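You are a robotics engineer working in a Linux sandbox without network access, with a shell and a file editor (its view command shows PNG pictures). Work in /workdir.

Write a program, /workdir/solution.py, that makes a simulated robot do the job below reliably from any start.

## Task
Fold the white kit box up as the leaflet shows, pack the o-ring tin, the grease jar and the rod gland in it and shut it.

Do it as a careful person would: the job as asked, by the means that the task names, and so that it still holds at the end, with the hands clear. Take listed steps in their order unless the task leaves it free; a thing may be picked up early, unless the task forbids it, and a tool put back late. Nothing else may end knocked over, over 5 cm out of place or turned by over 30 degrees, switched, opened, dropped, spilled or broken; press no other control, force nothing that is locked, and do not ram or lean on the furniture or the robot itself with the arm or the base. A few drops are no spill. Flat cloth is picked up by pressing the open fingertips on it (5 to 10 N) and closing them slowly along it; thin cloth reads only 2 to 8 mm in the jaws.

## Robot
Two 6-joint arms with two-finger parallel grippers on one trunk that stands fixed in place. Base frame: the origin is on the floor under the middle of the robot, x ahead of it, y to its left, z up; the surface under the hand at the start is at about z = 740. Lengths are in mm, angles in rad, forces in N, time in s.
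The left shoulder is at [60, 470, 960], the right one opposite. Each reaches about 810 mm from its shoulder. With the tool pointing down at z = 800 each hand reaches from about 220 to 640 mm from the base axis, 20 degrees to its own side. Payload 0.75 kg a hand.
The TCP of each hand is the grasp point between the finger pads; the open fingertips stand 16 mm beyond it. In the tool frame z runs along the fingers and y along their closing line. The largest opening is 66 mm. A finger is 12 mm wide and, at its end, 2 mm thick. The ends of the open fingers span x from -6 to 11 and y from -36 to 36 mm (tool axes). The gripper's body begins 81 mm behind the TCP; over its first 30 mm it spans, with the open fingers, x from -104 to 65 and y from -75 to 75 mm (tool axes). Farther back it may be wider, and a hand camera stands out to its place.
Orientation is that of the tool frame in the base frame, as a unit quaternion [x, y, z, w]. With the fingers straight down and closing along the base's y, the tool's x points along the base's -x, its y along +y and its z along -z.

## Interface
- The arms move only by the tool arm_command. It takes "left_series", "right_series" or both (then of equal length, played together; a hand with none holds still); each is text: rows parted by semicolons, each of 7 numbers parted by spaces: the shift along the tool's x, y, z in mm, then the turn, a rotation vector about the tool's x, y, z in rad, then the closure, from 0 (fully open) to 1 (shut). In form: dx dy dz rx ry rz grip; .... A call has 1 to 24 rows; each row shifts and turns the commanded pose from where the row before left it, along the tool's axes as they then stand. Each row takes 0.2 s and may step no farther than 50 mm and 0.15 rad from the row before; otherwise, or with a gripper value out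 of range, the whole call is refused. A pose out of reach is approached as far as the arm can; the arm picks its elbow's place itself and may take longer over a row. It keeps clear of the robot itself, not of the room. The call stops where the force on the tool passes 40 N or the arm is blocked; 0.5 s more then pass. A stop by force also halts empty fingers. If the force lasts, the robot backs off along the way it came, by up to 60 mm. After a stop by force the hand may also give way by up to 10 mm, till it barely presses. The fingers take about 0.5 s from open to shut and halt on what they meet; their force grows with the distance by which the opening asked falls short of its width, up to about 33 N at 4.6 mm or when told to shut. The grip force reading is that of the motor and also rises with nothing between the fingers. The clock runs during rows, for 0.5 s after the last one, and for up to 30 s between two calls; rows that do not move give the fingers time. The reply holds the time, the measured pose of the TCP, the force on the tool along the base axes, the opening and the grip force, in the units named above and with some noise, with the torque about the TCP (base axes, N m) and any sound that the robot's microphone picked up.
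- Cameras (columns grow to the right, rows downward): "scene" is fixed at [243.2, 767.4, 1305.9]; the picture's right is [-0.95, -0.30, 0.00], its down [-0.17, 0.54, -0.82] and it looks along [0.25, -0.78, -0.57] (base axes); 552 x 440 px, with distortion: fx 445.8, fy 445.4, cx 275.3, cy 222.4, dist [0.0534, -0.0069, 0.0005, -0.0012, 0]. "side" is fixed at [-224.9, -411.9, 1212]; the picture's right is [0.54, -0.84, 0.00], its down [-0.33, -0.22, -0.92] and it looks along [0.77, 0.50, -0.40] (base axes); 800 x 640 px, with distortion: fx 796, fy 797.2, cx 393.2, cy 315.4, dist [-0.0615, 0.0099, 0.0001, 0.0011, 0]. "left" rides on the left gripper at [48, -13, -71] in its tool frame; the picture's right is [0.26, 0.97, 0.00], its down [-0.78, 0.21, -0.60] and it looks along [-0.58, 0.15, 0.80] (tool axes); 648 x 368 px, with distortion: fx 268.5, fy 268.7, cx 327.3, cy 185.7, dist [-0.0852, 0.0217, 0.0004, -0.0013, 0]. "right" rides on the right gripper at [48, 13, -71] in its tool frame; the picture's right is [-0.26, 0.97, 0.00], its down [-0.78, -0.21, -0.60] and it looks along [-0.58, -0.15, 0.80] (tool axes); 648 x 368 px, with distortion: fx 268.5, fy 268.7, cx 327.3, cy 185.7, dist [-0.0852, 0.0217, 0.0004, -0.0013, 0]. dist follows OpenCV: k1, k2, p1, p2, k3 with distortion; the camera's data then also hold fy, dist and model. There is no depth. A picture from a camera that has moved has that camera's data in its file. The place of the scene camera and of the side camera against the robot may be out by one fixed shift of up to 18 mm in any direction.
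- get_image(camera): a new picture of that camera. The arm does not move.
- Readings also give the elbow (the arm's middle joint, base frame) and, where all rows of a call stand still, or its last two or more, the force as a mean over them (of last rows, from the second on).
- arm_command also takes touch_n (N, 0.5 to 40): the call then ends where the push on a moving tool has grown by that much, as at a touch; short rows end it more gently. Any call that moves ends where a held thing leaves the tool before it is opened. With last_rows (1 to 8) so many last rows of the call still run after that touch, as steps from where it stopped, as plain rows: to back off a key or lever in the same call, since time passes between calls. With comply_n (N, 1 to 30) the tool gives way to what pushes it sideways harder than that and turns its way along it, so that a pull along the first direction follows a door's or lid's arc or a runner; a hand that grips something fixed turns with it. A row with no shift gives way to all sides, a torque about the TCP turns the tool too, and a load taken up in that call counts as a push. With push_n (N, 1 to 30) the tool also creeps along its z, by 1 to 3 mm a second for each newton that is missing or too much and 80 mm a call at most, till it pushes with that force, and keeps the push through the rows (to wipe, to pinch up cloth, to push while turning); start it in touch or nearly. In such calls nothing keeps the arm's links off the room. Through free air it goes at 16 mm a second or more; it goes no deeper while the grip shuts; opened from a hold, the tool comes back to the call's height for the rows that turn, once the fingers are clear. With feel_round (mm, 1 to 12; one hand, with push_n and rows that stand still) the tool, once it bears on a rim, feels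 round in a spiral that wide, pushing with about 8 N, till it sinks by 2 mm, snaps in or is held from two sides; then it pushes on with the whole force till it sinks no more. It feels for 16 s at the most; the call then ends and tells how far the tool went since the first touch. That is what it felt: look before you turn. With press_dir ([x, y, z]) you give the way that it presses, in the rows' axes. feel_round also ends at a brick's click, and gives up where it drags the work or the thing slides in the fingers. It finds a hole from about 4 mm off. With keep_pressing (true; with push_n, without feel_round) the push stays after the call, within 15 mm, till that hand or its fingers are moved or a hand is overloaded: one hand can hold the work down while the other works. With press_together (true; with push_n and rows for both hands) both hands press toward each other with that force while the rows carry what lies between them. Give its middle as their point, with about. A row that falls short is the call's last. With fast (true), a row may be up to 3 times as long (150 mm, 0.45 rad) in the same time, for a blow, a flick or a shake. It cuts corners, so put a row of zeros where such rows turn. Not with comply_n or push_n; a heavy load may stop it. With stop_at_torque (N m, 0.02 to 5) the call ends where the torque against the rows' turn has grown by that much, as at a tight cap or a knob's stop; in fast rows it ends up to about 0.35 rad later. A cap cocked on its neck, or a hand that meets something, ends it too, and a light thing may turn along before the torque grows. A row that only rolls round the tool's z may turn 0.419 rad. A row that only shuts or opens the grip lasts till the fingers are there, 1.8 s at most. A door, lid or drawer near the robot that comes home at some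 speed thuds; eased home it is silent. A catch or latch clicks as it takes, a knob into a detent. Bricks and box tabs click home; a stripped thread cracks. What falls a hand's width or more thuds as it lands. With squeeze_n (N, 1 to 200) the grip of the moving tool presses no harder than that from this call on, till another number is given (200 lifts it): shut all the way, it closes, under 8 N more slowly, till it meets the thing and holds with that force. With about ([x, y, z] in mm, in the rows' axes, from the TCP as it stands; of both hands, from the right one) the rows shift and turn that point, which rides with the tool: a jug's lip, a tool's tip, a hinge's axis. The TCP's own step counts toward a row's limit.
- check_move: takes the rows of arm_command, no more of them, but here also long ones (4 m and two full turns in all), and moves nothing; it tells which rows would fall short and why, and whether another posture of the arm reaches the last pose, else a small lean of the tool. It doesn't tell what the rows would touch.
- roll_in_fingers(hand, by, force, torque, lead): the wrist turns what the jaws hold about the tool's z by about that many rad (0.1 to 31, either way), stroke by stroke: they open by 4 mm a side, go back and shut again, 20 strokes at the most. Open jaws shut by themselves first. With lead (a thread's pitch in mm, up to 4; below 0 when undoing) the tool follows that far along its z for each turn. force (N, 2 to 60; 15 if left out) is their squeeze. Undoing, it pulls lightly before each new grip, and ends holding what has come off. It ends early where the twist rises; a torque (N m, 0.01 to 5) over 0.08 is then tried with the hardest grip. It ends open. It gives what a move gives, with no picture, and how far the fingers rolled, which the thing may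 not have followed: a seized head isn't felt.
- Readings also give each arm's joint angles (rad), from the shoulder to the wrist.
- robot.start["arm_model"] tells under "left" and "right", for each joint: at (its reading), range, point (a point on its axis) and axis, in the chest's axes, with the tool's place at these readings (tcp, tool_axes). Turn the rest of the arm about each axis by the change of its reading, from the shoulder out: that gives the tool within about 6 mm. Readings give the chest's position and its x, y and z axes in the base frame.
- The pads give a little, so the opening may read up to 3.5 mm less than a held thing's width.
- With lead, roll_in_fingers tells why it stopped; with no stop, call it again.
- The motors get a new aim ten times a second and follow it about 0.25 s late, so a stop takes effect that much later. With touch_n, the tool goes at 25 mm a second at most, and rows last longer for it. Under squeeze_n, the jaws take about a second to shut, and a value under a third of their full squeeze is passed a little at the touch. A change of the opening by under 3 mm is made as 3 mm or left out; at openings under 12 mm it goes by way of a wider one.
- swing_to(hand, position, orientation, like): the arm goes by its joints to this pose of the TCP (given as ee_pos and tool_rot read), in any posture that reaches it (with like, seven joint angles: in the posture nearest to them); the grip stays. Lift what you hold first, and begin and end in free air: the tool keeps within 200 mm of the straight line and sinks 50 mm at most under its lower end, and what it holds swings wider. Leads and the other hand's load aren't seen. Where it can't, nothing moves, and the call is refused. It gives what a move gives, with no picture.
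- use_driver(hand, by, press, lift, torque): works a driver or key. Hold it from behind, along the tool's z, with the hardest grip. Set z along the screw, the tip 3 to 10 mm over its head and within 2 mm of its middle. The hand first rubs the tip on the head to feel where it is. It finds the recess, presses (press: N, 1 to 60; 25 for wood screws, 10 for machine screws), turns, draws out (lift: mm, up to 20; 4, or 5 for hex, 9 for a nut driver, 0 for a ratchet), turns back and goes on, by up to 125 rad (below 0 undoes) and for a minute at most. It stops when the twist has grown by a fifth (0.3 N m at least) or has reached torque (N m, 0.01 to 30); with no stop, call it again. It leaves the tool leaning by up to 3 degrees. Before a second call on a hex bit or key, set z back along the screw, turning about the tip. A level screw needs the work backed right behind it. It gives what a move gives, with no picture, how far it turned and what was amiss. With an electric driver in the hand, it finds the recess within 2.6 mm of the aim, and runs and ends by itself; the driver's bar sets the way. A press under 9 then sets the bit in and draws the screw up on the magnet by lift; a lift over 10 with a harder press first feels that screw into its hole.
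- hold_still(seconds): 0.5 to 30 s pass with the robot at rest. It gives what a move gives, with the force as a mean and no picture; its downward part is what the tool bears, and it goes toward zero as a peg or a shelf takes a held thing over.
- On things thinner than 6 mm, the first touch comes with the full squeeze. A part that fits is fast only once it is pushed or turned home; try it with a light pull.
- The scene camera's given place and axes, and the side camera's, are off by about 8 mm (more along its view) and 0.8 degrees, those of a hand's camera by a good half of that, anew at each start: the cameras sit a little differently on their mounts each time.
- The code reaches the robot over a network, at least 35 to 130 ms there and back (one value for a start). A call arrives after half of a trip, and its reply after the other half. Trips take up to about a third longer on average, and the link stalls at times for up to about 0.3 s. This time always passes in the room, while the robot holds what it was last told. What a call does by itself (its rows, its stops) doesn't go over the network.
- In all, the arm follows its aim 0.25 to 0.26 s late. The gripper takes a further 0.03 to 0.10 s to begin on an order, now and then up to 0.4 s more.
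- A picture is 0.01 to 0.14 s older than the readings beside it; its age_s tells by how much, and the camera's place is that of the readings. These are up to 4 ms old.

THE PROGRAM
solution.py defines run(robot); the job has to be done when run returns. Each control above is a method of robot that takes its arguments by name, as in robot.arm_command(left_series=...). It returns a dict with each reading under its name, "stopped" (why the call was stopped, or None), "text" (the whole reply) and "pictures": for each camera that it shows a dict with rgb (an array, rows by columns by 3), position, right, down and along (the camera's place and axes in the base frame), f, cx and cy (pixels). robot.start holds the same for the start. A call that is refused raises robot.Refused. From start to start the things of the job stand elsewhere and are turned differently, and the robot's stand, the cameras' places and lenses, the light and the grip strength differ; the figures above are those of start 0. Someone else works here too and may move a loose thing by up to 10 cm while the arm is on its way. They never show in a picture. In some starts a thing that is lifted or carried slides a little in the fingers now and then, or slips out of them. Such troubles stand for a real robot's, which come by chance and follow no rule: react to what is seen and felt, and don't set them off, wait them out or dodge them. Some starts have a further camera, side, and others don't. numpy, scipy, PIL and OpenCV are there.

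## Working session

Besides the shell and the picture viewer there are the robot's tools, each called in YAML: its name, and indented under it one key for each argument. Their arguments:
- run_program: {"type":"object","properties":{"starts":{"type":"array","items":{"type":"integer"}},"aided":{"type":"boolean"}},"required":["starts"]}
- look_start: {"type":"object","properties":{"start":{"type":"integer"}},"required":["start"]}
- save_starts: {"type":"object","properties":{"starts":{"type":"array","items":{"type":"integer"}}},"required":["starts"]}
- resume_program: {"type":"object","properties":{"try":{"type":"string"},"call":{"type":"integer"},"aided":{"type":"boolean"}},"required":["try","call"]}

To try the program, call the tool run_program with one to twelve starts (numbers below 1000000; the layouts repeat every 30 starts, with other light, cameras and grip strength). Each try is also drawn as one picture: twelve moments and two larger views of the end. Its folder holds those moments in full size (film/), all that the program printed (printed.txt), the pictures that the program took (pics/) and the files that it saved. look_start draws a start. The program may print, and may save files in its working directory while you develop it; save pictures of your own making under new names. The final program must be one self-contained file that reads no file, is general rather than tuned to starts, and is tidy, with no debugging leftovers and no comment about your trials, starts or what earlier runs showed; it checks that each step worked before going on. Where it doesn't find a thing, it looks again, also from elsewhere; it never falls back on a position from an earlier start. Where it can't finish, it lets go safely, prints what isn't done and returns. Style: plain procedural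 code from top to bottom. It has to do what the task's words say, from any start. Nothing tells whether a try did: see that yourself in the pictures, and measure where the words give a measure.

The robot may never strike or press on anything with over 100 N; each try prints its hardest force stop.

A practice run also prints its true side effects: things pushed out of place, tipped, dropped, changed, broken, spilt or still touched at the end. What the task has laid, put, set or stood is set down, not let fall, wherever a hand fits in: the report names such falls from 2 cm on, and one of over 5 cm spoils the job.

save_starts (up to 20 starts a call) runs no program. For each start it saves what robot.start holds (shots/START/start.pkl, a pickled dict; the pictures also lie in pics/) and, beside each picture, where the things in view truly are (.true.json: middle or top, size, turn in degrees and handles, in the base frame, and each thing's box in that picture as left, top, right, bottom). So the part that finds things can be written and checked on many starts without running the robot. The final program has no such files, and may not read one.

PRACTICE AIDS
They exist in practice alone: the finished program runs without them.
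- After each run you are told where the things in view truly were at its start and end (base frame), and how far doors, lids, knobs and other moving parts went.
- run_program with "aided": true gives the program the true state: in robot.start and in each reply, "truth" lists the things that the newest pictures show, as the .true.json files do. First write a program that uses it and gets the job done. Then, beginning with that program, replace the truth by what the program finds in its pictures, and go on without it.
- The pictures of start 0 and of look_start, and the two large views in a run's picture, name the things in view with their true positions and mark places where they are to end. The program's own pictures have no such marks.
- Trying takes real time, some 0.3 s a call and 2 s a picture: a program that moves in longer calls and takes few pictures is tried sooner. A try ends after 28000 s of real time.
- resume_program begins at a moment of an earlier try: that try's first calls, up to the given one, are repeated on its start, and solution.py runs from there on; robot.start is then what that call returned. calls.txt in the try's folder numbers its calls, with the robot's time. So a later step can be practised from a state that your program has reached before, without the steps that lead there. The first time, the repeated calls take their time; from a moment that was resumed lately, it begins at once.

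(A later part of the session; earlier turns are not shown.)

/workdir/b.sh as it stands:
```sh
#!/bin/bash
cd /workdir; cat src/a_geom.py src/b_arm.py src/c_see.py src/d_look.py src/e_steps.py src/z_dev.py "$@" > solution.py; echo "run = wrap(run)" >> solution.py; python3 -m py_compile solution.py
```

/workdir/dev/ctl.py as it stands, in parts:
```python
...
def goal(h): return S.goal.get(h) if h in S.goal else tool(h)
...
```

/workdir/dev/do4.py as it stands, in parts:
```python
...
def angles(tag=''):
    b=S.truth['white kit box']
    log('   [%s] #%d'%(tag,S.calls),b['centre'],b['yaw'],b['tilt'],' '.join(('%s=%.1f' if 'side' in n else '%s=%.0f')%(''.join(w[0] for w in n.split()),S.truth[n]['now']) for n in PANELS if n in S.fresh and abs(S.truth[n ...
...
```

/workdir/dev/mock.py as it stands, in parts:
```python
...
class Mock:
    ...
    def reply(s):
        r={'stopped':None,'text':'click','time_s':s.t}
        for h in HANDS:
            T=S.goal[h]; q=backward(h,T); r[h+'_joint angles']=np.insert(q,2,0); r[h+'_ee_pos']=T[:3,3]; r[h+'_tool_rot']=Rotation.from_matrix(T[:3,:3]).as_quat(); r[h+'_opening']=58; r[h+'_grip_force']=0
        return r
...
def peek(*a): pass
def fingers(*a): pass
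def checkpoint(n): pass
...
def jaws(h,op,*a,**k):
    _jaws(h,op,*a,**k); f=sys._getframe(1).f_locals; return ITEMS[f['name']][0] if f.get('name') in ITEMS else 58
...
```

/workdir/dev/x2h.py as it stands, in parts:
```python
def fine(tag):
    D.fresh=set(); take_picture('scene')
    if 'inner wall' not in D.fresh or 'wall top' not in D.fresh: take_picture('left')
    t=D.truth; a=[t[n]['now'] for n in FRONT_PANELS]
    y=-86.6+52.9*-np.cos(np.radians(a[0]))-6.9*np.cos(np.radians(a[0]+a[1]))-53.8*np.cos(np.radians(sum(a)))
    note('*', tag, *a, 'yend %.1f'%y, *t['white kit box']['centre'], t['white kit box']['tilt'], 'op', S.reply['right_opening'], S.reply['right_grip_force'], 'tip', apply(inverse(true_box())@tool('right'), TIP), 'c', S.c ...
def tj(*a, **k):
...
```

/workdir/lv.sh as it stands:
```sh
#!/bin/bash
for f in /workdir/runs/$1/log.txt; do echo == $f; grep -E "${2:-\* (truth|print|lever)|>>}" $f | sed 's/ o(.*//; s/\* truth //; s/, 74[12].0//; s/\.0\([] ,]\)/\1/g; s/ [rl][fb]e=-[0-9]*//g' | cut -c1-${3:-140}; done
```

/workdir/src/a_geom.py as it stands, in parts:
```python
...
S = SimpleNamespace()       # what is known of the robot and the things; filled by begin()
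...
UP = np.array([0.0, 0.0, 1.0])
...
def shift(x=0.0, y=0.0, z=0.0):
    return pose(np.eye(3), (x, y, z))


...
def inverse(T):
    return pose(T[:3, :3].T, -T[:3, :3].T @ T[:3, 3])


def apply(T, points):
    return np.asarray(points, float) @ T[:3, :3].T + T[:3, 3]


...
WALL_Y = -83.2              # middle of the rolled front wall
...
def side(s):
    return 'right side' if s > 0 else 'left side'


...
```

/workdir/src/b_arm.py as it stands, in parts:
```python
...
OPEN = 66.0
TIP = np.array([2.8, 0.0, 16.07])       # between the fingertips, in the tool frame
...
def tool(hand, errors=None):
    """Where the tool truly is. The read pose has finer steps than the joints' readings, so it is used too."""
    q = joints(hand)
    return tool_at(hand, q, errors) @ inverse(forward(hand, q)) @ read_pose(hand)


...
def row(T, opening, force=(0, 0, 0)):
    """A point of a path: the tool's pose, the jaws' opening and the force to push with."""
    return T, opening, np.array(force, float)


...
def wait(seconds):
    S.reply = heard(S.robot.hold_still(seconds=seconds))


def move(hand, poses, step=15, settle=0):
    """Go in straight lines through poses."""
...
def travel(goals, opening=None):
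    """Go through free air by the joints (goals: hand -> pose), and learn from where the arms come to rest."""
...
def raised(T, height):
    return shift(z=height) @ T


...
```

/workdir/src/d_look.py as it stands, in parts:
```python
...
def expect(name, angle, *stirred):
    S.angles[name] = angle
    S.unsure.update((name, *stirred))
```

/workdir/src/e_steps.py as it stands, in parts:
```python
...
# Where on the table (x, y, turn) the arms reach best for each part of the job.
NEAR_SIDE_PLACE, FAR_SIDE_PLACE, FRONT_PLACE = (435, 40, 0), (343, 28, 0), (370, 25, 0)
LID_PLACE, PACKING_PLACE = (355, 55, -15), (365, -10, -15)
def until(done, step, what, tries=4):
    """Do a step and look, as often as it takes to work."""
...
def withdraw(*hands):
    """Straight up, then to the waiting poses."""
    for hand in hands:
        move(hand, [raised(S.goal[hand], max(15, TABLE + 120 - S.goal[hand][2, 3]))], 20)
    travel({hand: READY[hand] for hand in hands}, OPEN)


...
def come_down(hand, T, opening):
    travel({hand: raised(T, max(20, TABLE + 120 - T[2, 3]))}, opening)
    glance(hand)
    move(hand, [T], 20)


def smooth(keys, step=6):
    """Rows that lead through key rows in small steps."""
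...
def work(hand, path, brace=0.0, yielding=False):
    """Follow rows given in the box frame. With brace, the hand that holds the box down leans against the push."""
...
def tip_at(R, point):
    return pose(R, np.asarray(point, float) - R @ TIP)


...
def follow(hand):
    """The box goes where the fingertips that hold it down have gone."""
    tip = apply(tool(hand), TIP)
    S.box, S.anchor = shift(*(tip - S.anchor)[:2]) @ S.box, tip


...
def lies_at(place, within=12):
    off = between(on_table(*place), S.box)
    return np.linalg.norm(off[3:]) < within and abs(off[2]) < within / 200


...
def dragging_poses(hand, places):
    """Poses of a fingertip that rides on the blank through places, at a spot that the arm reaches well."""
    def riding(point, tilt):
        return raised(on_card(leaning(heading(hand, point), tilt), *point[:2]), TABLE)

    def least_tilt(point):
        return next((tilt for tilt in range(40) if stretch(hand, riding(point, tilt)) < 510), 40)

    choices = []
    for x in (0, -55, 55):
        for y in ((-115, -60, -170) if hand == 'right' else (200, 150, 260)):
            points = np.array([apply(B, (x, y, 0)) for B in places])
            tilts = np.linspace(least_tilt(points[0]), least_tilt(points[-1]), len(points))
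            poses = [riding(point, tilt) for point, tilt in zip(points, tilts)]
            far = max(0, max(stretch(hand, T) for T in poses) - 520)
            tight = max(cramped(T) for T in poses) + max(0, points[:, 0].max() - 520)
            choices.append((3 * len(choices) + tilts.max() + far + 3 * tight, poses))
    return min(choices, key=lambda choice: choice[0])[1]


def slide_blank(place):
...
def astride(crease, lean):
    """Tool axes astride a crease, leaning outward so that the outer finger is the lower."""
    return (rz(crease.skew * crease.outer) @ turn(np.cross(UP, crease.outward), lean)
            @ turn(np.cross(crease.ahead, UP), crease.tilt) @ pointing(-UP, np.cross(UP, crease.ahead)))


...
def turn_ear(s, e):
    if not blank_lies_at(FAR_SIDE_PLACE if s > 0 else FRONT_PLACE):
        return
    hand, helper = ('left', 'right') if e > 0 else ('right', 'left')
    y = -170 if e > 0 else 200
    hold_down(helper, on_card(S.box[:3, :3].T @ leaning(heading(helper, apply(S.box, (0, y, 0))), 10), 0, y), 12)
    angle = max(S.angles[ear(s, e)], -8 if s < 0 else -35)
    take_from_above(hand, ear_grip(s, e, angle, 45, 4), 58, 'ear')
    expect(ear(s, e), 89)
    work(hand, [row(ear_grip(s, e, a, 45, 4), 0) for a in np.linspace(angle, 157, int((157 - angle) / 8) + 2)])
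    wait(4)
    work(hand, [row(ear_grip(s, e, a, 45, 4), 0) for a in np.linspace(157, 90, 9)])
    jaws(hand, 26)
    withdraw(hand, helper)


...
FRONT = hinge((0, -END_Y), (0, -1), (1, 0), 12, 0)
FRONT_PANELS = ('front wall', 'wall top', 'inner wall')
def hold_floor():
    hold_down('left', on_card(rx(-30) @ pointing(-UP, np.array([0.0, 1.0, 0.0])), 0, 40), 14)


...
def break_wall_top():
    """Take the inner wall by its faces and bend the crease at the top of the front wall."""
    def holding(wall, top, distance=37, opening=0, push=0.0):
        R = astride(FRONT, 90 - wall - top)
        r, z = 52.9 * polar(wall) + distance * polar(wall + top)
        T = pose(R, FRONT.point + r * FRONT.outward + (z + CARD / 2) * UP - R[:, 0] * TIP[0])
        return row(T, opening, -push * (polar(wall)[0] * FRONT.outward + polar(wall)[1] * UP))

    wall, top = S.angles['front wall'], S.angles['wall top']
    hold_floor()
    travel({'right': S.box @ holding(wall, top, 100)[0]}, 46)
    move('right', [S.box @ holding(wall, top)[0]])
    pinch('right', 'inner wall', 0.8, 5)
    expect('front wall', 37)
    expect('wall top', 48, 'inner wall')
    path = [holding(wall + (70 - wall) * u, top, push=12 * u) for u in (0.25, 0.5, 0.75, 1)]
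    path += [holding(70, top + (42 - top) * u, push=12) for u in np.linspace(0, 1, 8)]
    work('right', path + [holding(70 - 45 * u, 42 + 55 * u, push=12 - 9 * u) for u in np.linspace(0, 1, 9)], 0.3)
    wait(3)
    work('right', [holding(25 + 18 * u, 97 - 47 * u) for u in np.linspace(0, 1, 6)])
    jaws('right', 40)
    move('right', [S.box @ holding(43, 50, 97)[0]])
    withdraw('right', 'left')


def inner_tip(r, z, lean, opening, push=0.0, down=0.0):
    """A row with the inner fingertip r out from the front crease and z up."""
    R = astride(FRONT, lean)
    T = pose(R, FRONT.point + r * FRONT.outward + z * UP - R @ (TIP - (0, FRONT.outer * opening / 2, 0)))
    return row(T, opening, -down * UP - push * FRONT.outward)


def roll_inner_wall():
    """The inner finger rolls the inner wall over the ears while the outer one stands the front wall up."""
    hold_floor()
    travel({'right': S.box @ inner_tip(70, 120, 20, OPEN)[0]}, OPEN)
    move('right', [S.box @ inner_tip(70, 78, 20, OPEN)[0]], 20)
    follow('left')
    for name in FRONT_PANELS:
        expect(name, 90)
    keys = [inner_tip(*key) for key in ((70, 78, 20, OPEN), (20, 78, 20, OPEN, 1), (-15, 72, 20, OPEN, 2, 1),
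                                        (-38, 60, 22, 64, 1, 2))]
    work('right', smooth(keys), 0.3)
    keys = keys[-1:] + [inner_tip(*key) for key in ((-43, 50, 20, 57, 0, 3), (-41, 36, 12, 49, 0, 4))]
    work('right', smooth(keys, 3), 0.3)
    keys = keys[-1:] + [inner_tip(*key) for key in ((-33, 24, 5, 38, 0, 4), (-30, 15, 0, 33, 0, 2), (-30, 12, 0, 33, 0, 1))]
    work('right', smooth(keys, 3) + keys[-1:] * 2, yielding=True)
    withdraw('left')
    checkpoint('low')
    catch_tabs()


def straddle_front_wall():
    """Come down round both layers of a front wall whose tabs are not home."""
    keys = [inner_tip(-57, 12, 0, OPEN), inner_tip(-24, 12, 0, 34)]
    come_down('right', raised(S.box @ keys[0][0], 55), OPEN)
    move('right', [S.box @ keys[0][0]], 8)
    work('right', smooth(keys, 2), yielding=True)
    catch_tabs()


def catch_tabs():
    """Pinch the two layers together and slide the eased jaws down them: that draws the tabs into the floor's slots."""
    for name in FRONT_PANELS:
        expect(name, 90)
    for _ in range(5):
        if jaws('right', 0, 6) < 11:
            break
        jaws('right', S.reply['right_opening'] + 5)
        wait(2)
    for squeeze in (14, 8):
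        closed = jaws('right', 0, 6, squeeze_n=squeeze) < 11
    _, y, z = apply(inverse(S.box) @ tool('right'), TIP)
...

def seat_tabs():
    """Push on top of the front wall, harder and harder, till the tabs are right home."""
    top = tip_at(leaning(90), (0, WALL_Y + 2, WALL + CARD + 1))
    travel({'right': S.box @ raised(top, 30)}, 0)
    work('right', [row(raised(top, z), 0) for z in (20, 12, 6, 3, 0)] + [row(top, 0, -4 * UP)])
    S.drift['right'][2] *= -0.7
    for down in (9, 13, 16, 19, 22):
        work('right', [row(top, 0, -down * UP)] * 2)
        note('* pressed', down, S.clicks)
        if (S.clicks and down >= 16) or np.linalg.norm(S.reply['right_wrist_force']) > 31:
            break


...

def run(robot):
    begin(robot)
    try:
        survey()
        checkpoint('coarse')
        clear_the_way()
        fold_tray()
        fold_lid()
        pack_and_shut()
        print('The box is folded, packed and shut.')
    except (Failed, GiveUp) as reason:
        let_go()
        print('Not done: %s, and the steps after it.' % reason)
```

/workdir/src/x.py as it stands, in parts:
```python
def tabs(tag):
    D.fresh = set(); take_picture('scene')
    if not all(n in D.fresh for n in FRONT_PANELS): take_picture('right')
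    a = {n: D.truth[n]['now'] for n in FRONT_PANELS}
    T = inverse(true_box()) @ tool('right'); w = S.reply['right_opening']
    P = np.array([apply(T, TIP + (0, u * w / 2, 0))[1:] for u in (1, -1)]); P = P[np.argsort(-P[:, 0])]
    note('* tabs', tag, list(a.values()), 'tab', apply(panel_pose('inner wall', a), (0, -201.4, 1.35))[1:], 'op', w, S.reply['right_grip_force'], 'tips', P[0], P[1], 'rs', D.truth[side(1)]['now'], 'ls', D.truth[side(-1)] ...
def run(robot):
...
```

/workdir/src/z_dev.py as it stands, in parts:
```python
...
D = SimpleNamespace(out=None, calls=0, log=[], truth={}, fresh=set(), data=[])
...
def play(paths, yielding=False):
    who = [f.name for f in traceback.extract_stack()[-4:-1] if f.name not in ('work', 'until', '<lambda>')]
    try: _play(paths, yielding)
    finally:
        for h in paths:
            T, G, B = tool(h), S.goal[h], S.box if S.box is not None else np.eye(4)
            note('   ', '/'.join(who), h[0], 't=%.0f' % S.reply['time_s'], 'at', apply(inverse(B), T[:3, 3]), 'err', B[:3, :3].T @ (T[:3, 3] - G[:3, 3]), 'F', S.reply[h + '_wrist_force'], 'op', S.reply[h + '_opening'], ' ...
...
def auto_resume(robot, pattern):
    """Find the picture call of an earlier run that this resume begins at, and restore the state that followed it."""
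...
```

```bash
cd /workdir && python3 - <<'E'
s=open('src/e_steps.py').read()
old=s[s.index("def roll_inner_wall():"):s.index("def seat_tabs():")]
new='''def roll_inner_wall():
    """The outer finger stands the front wall up while the inner one rolls the inner wall over the ears."""
    keys = [inner_tip(*key) for key in (
        (70, 78, 32, 56), (20, 76, 32, 56, 1), (-10, 68, 32, 56, 2), (-45, 66, 32, 56, 3), (-42, 50, 22, 48, 2, 3),
        (-39, 34, 12, 43, 1, 4), (-33, 22, 5, 37, 0, 4), (-30, 14, 0, 33, 0, 2), (-31, 5, 0, 34, 0, 3))]
    hold_floor()
    travel({'right': S.box @ raised(keys[0][0], 42)}, 56)
    move('right', [S.box @ keys[0][0]], 20)
    follow('left')
    for name in FRONT_PANELS:
        expect(name, 90)
    work('right', smooth(keys[:4]), 0.3, yielding=True)
    tabs('up')
    work('right', smooth(keys[3:7], 3), 0.3, yielding=True)
    tabs('over')
    work('right', smooth(keys[6:], 3) + keys[-1:] * 2, yielding=True)
    tabs('low')
    play({'left': [row(raised(S.goal['left'], z), 0) for z in (0, 5, 15, 30)]}, yielding=True)
    pinch_layers()
    withdraw('left')
    catch_tabs()


def straddle_front_wall():
    """Come down round both layers of a front wall whose tabs are not home."""
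    keys = [inner_tip(-57, 11, 0, OPEN), inner_tip(-24, 11, 0, 34)]
    come_down('right', raised(S.box @ keys[0][0], 55), OPEN)
    for name in FRONT_PANELS:
        expect(name, 90)
    move('right', [S.box @ keys[0][0]], 8)
    work('right', smooth(keys, 2), yielding=True)
    pinch_layers()
    catch_tabs()


def pinch_layers():
    """Shut the jaws on both layers; where the tabs stick on the floor, easing off lets them ride up."""
    for _ in range(6):
        if jaws('right', 0, 6) < 11:
            break
        tabs('stuck')
        jaws('right', S.reply['right_opening'] + 5)
        wait(2)
    tabs('pinched')


def catch_tabs():
    """Slide the eased jaws down the two layers: that draws the tabs into the floor's slots."""
    for squeeze in (14, 8):
        closed = jaws('right', 0, 6, squeeze_n=squeeze) < 11
    _, y, z = apply(inverse(S.box) @ tool('right'), TIP)
    S.box = S.box @ shift(y=y - WALL_Y)
    for down in (3, 6, 9, 12):
        if closed and not S.clicks:
            T = tip_at(astride(FRONT, 0), (0, WALL_Y, max(4, z - down * 0.7)))
            work('right', [row(T, 0, -down * UP)] * 2, yielding=True)
            tabs('drawn %d' % down)
    play({'right': [row(tool('right'), 0)] * 2}, yielding=True)
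    jaws('right', S.reply['right_opening'] + 8, squeeze_n=200)
    move('right', [raised(S.goal['right'], 7)], 4, 1)
    jaws('right', OPEN)
    move('right', [raised(S.goal['right'], 80)])
    if closed:
        seat_tabs()
    withdraw('right')


'''
s=s.replace(old,new)
s=s.replace('''    wall, top = S.angles['front wall'], S.angles['wall top']
    if wall > 75 and''','''    wall, top = S.angles['front wall'], S.angles['wall top']
    if not lies_at(FRONT_PLACE, 35):
        slide_blank(FRONT_PLACE)
    elif wall > 75 and''')
s=s.replace('''    choices = []
    for x in (0, -55, 55):
        for y in ((-115, -60, -170) if hand == 'right' else (200, 150, 260)):''','''    choices, front = [], (-115, -60, -170) if S.angles['front wall'] < 5 else (0,)
    for x in (0, -55, 55):
        for y in (front if hand == 'right' else (200, 150, 260)):''')
s=s.replace("FAR_SIDE_PLACE, FRONT_PLACE = (435, 40, 0), (343, 28, 0)","FAR_SIDE_PLACE, FRONT_PLACE = (435, 40, 0), (343, 18, 0)")
s=s.replace("-8 if s < 0 else -35)","-8 if s < 0 else -22)")
open('src/e_steps.py','w').write(s)
x=open('src/x.py').read()
z=open('src/z_dev.py').read()
z+=x[:x.index('def run(robot)')].replace("'rs', D.truth[side(1)]['now'], 'ls', D.truth[side(-1)]['now'], ","S.clicks, ")
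open('src/z_dev.py','w').write(z)
open('src/x.py','w').write('''
def run(robot):
    auto_resume(robot, '076_start*')
    until(latched, fold_front_wall, 'rolling the front wall', 3)
''')
E
sed -i 's/^def fingers(\*a): pass/def fingers(*a): pass\ndef tabs(*a): pass/' dev/mock.py
./b.sh src/y_truth.py src/x.py; python3 dev/mock.py 8 2>&1 | tail -30
```

```text
8
   park o-ring tin [ 472. -109.] [ 455. -262.] [41.  8.]
The box is folded, packed and shut.
   t 972.8000000000009
raise_side/lever_up/take_edge l hand {8: -4}
raise_side/lever_up/lever l hand {8: -2}
raise_side/lever_up/leave_edge/lever l hand {8: -2}
raise_side/lever_up/withdraw/move r hand {8: -5}
raise_side/lever_up/lever l q5 {8: -1}
raise_side/lever_up/lever r hand {8: 0}
raise_side/lever_up/leave_edge/lever l q5 {8: -1}
raise_side/lever_up/leave_edge/lever r hand {8: 0}
raise_side/stand_side/hold_down/come_down/move r q5 {8: -1}
raise_side/stand_side/hold_down r q5 {8: -2}
raise_side/stand_side/fold_over r q5 {8: -2}
raise_side/stand_side/withdraw/move r q5 {8: -2}
fold_front_wall/stand_front_wall r hand {8: -1}
fold_front_wall/break_wall_top r jump {8: -12}
fold_front_wall/break_wall_top r hand {8: -7}
fold_front_wall/break_wall_top l hand {8: -7}
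fold_front_wall/roll_inner_wall r hand {8: -1}
```

resume_program:
  try: "076_start13"
  call: 388
  aided: true

```text
start 13: the program ran to its end; ended at 809 s after 98 calls; force stops 0; side effects: none; picture: runs/085_start13/film.png
truly, at the start (base frame, mm): white kit box middle [418.0, 53.0, 741.0], turned -11.0 degrees; o-ring tin middle [311.0, -264.0, 751.0], turned -135.0 degrees; white kit box inside top [419.0, 54.0, 743.0], turned -11.0 degrees; grease jar middle [469.0, -228.0, 752.0], turned 2.0 degrees; rod gland middle [547.0, -319.0, 751.0], turned 169.0 degrees; white kit box front wall middle [397.0, -58.0, 741.0], turned to -0.0 degrees (shut 90.0, open 0.0); white kit box left front ear middle [276.0, -34.0, 741.0], turned to -0.0 degrees (shut 90.0, open 0.0); white kit box left side middle [298.0, 76.0, 741.0], turned to 0.0 degrees (shut 90.0, open 0.0); white kit box wall top middle [391.0, -88.0, 741.0], turned to -0.0 degrees (shut 90.0, open 0.0); white kit box inner wall middle [385.0, -117.0, 741.0], turned to -0.0 degrees (shut 90.0, open 0.0); white kit box left back ear middle [319.0, 187.0, 741.0], turned to 0.0 degrees (shut 90.0, open 0.0); white kit box back wall middle [440.0, 164.0, 741.0], turned to -0.0 degrees (shut 90.0, open 0.0); white kit box right front ear middle [518.0, -81.0, 741.0], turned to -0.0 degrees (shut 90.0, open 0.0); white kit box right side middle [539.0, 29.0, 741.0], turned to 0.0 degrees (shut 90.0, open 0.0); white kit box right back ear middle [561.0, 140.0, 741.0], turned to 0.0 degrees (shut 90.0, open 0.0); white kit box lid middle [461.0, 270.0, 741.0], turned to 0.0 degrees (shut 90.0, open 0.0)
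truly, at the end (base frame, mm): white kit box middle [363.0, 56.0, 742.0], turned 2.0 degrees; o-ring tin middle [311.0, -264.0, 751.0], turned -135.0 degrees; white kit box inside top [363.0, 58.0, 743.0], turned 2.0 degrees; grease jar middle [471.0, -265.0, 752.0], turned -1.0 degrees; rod gland middle [547.0, -319.0, 751.0], turned 169.0 degrees; white kit box wall top middle [366.0, -28.0, 795.0], turned to 86.2 degrees (shut 90.0, open 0.0); white kit box left front ear middle [299.0, -30.0, 769.0], turned to 89.6 degrees (shut 90.0, open 0.0); white kit box front wall middle [366.0, -31.0, 768.0], turned to 89.5 degrees (shut 90.0, open 0.0); white kit box inner wall middle [366.0, -24.0, 769.0], turned to 93.0 degrees (shut 90.0, open 0.0); white kit box lid middle [355.0, 277.0, 741.0], turned to 0.1 degrees (shut 90.0, open 0.0); white kit box lid flap middle [351.0, 380.0, 742.0], turned to 0.2 degrees (shut 90.0, open 0.0); white kit box left lid wing middle [242.0, 276.0, 742.0], turned to 0.2 degrees (shut 90.0, open 0.0); white kit box left back ear middle [292.0, 137.0, 769.0], turned to 88.4 degrees (shut 90.0, open 0.0); white kit box right lid wing middle [467.0, 285.0, 742.0], turned to 0.2 degrees (shut 90.0, open 0.0); white kit box left side middle [266.0, 52.0, 768.0], turned to 89.0 degrees (shut 90.0, open 0.0); white kit box back wall middle [359.0, 169.0, 742.0], turned to -0.1 degrees (shut 90.0, open 0.0)
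truly, parts that move: white kit box front wall turns from 90 (shut) to 0 (open) degrees: -0 at the start, -0 to 90.6 on the way, 89.5 at the end; white kit box left front ear turns from 90 (shut) to 0 (open) degrees: -0 at the start, -0 to 94.3 on the way, 89.6 at the end; white kit box left side turns from 90 (shut) to 0 (open) degrees: 0 at the start, 0 to 90.6 on the way, 89 at the end; white kit box wall top turns from 90 (shut) to 0 (open) degrees: -0 at the start, -0 to 98.3 on the way, 86.2 at the end; white kit box inner wall turns from 90 (shut) to 0 (open) degrees: -0 at the start, -0 to 108.5 on the way, 93 at the end; white kit box left back ear turns from 90 (shut) to 0 (open) degrees: 0 at the start, 0 to 89.7 on the way, 88.4 at the end; white kit box back wall turns from 90 (shut) to 0 (open) degrees: -0 at the start, -0.4 to 0.1 on the way, -0.1 at the end; white kit box right front ear turns from 90 (shut) to 0 (open) degrees: -0 at the start, -0 to 100 on the way, 89.6 at the end
```

resume_program:
  try: "076_start13"
  call: 426
  aided: true

```text
start 13: the program ran to its end; ended at 799 s after 46 calls; force stops 0; side effects: none; picture: runs/086_start13/film.png
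truly, at the start (base frame, mm): white kit box middle [418.0, 53.0, 741.0], turned -11.0 degrees; o-ring tin middle [311.0, -264.0, 751.0], turned -135.0 degrees; white kit box inside top [419.0, 54.0, 743.0], turned -11.0 degrees; grease jar middle [469.0, -228.0, 752.0], turned 2.0 degrees; rod gland middle [547.0, -319.0, 751.0], turned 169.0 degrees; white kit box front wall middle [397.0, -58.0, 741.0], turned to -0.0 degrees (shut 90.0, open 0.0); white kit box left front ear middle [276.0, -34.0, 741.0], turned to -0.0 degrees (shut 90.0, open 0.0); white kit box left side middle [298.0, 76.0, 741.0], turned to 0.0 degrees (shut 90.0, open 0.0); white kit box wall top middle [391.0, -88.0, 741.0], turned to -0.0 degrees (shut 90.0, open 0.0); white kit box inner wall middle [385.0, -117.0, 741.0], turned to -0.0 degrees (shut 90.0, open 0.0); white kit box left back ear middle [319.0, 187.0, 741.0], turned to 0.0 degrees (shut 90.0, open 0.0); white kit box back wall middle [440.0, 164.0, 741.0], turned to -0.0 degrees (shut 90.0, open 0.0); white kit box right front ear middle [518.0, -81.0, 741.0], turned to -0.0 degrees (shut 90.0, open 0.0); white kit box right side middle [539.0, 29.0, 741.0], turned to 0.0 degrees (shut 90.0, open 0.0); white kit box right back ear middle [561.0, 140.0, 741.0], turned to 0.0 degrees (shut 90.0, open 0.0); white kit box lid middle [461.0, 270.0, 741.0], turned to 0.0 degrees (shut 90.0, open 0.0)
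truly, at the end (base frame, mm): white kit box middle [360.0, 52.0, 741.0], turned 4.0 degrees; o-ring tin middle [311.0, -264.0, 751.0], turned -135.0 degrees; white kit box inside top [360.0, 54.0, 743.0], turned 4.0 degrees; grease jar middle [471.0, -265.0, 752.0], turned -1.0 degrees; rod gland middle [547.0, -319.0, 751.0], turned 169.0 degrees; white kit box wall top middle [365.0, -31.0, 795.0], turned to 89.6 degrees (shut 90.0, open 0.0); white kit box left front ear middle [297.0, -35.0, 768.0], turned to 89.6 degrees (shut 90.0, open 0.0); white kit box front wall middle [365.0, -35.0, 768.0], turned to 89.5 degrees (shut 90.0, open 0.0); white kit box inner wall middle [365.0, -27.0, 768.0], turned to 89.7 degrees (shut 90.0, open 0.0); white kit box lid middle [346.0, 273.0, 742.0], turned to -0.0 degrees (shut 90.0, open 0.0); white kit box lid flap middle [339.0, 376.0, 742.0], turned to 0.3 degrees (shut 90.0, open 0.0); white kit box left lid wing middle [233.0, 269.0, 742.0], turned to 0.2 degrees (shut 90.0, open 0.0); white kit box right lid wing middle [458.0, 283.0, 742.0], turned to 0.2 degrees (shut 90.0, open 0.0); white kit box left back ear middle [287.0, 132.0, 768.0], turned to 88.6 degrees (shut 90.0, open 0.0); white kit box left side middle [263.0, 46.0, 768.0], turned to 89.2 degrees (shut 90.0, open 0.0); white kit box back wall middle [352.0, 165.0, 742.0], turned to 0.0 degrees (shut 90.0, open 0.0)
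truly, parts that move: white kit box front wall turns from 90 (shut) to 0 (open) degrees: -0 at the start, -0 to 89.9 on the way, 89.5 at the end; white kit box left front ear turns from 90 (shut) to 0 (open) degrees: -0 at the start, -0 to 89.6 on the way, 89.6 at the end; white kit box left side turns from 90 (shut) to 0 (open) degrees: 0 at the start, 0 to 89.4 on the way, 89.2 at the end; white kit box wall top turns from 90 (shut) to 0 (open) degrees: -0 at the start, -0 to 89.6 on the way, 89.6 at the end; white kit box inner wall turns from 90 (shut) to 0 (open) degrees: -0 at the start, -0 to 107 on the way, 89.7 at the end; white kit box left back ear turns from 90 (shut) to 0 (open) degrees: 0 at the start, 0 to 88.9 on the way, 88.6 at the end; white kit box back wall turns from 90 (shut) to 0 (open) degrees: -0 at the start, -0.5 to 0.1 on the way, 0 at the end; white kit box right front ear turns from 90 (shut) to 0 (open) degrees: -0 at the start, -0 to 89.6 on the way, 89.6 at the end
```

```bash
cd /workdir && ./lv.sh '08[56]_start13' '\* (tabs|truth|pressed|print)|>>' 200
```

```text
== /workdir/runs/085_start13/log.txt
#396 * tabs up [90.6, 68.5, 5] tab [-26.7  71.8] op 55.8 0 tips [-38.4  70.5] [-85.6  40.8] 0 box [361.  28.]
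#398 * tabs over [90.5, 98.3, 45.4] tab [-47.1   8.6] op 36.6 1.4 tips [-53.5  22. ] [-89.9  18.7] 0 box [361.  29.]
#400 * tabs low [90.4, 97.7, 54.1] tab [-53.7   4.6] op 33.9 0.4 tips [-53.5   3.8] [-87.4   3.7] 0 box [360.  29.]
#403 * tabs stuck [88.9, 95.8, 64.4] tab [-61.1   2.3] op 25.9 18.5 tips [-60.9   4.1] [-86.8   4. ] 0 box [361.  32.]
#407 * tabs stuck [88.9, 90.8, 71.5] tab [-63.    2.2] op 24.3 18.9 tips [-61.8   3.9] [-86.1   3.8] 0 box [362.  32.]
#411 * tabs stuck [88.8, 85.2, 79.7] tab [-65.4   2.2] op 22.2 17.8 tips [-64.    4.2] [-86.2   4.2] 0 box [362.  33.]
#415 * tabs stuck [88.8, 83, 83.1] tab [-66.6   2.1] op 21.1 18.9 tips [-65.3   3.9] [-86.4   3.9] 0 box [362.  33.]
#419 * tabs stuck [88.9, 77.6, 91.3] tab [-69.3   2.1] op 18.6 21.7 tips [-67.8   3.8] [-86.4   3.7] 0 box [363.  35.]
#423 * tabs stuck [88.9, 78.5, 89.9] tab [-68.8   2.1] op 19 21.2 tips [-67.2   3.9] [-86.2   3.9] 0 box [363.  34.]
#426 * tabs pinched [88.7, 81.4, 84.1] tab [-66.    2.5] op 23.8 0.1 tips [-64.6   3.6] [-88.4   3.6] 0 box [363.  35.]
#440 look [362, 42] 2 0 fw=52 wt=56 iw=49 rs=91 rfe=90 ls=88 lbe=89 lfe=89
#448 * tabs up [87.8, 56.4, 48.7] tab [-29.4  46. ] op 56.3 0.5 tips [-39.3  70.8] [-86.9  40.6] 0 box [362.  42.]
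#450 * tabs over [87.7, 78.3, 73.1] tab [-53.8   8.7] op 38.1 0.7 tips [-54.7  17. ] [-92.7  14.1] 0 box [362.  42.]
#452 * tabs low [87.7, 79.3, 71.9] tab [-53.6   8.7] op 35 0.6 tips [-53.4   4.2] [-88.4   4. ] 0 box [362.  43.]
#455 * tabs stuck [89.4, 71, 102.9] tab [-74.2   1.9] op 14.1 21.9 tips [-71.7   4.1] [-85.8   4. ] 0 box [363.  50.]
#459 * tabs pinched [89.9, 71.6, 108.5] tab [-80.1   1.4] op 8.3 22.4 tips [-78.5   4.1] [-86.8   4.1] 0 box [363.  54.]
#465 * tabs drawn 3 [89.9, 72.3, 107.9] tab [-80.2   1.4] op 8.6 9.2 tips [-78.    4.1] [-86.6   4.1] 0 box [363.  54.]
#467 * tabs drawn 6 [89.9, 72.4, 107.7] tab [-80.1   1.3] op 8.6 8.5 tips [-77.9   4. ] [-86.5   4. ] 0 box [363.  54.]
#469 * tabs drawn 9 [89.9, 72.8, 107.3] tab [-80.1   1.3] op 8.8 8.8 tips [-77.8   3.9] [-86.6   3.9] 0 box [363.  54.]
#471 * tabs drawn 12 [89.8, 73.5, 106.7] tab [-80.2   1.2] op 8.6 9.8 tips [-77.8   3.7] [-86.4   3.7] 0 box [363.  54.]
#478 >> ['heard: click, click']
#479 * pressed 9 2
#480 * pressed 13 2
#481 * pressed 16 2
#486 look [363, 56] 2 0 fw=90 wt=86 iw=93 ls=89 lbe=88 lfe=90
== /workdir/runs/086_start13/log.txt
#434 * tabs up [89, 57.2, 49.3] tab [-28.8  43.4] op 56.2 1.4 tips [-38.4  70.9] [-85.9  41. ] 0 box [360.  42.]
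#436 * tabs over [87.6, 77.8, 73.6] tab [-53.8   8.8] op 36.6 0.1 tips [-56.  18.] [-92.5  15. ] 0 box [359.  43.]
#438 * tabs low [87.8, 79.9, 72.2] tab [-54.3   8.1] op 33.8 0.3 tips [-54.1   4.1] [-87.9   4. ] 0 box [359.  43.]
#441 * tabs stuck [89.3, 72.4, 100.1] tab [-72.9   2. ] op 15.4 22.3 tips [-71.    4.1] [-86.4   4. ] 0 box [360.  50.]
#445 * tabs pinched [89.9, 73.2, 107] tab [-80.2   1.3] op 8.3 22 tips [-77.3   4. ] [-85.6   4. ] 0 box [360.  54.]
#451 * tabs drawn 3 [89.8, 73.9, 106.3] tab [-80.2   1.2] op 8.6 9.7 tips [-77.3   4.1] [-85.9   4.1] 0 box [360.  54.]
#453 * tabs drawn 6 [89.8, 74, 106.2] tab [-80.2   1.2] op 8.6 8.8 tips [-77.3   4. ] [-85.9   4. ] 0 box [360.  54.]
#455 * tabs drawn 9 [89.8, 74.4, 105.8] tab [-80.1   1.1] op 8.8 9.1 tips [-77.2   3.9] [-86.    3.9] 0 box [360.  54.]
#457 * tabs drawn 12 [89.8, 75, 105.3] tab [-80.2   1.1] op 8.8 9.5 tips [-77.3   3.7] [-86.1   3.7] 0 box [360.  54.]
#464 >> ['heard: click, click']
#465 * pressed 9 2
#466 * pressed 13 2
#467 * pressed 16 2
#472 look [360, 52] 4 0 fw=90 wt=90 iw=90 ls=89 lbe=89 lfe=90
```

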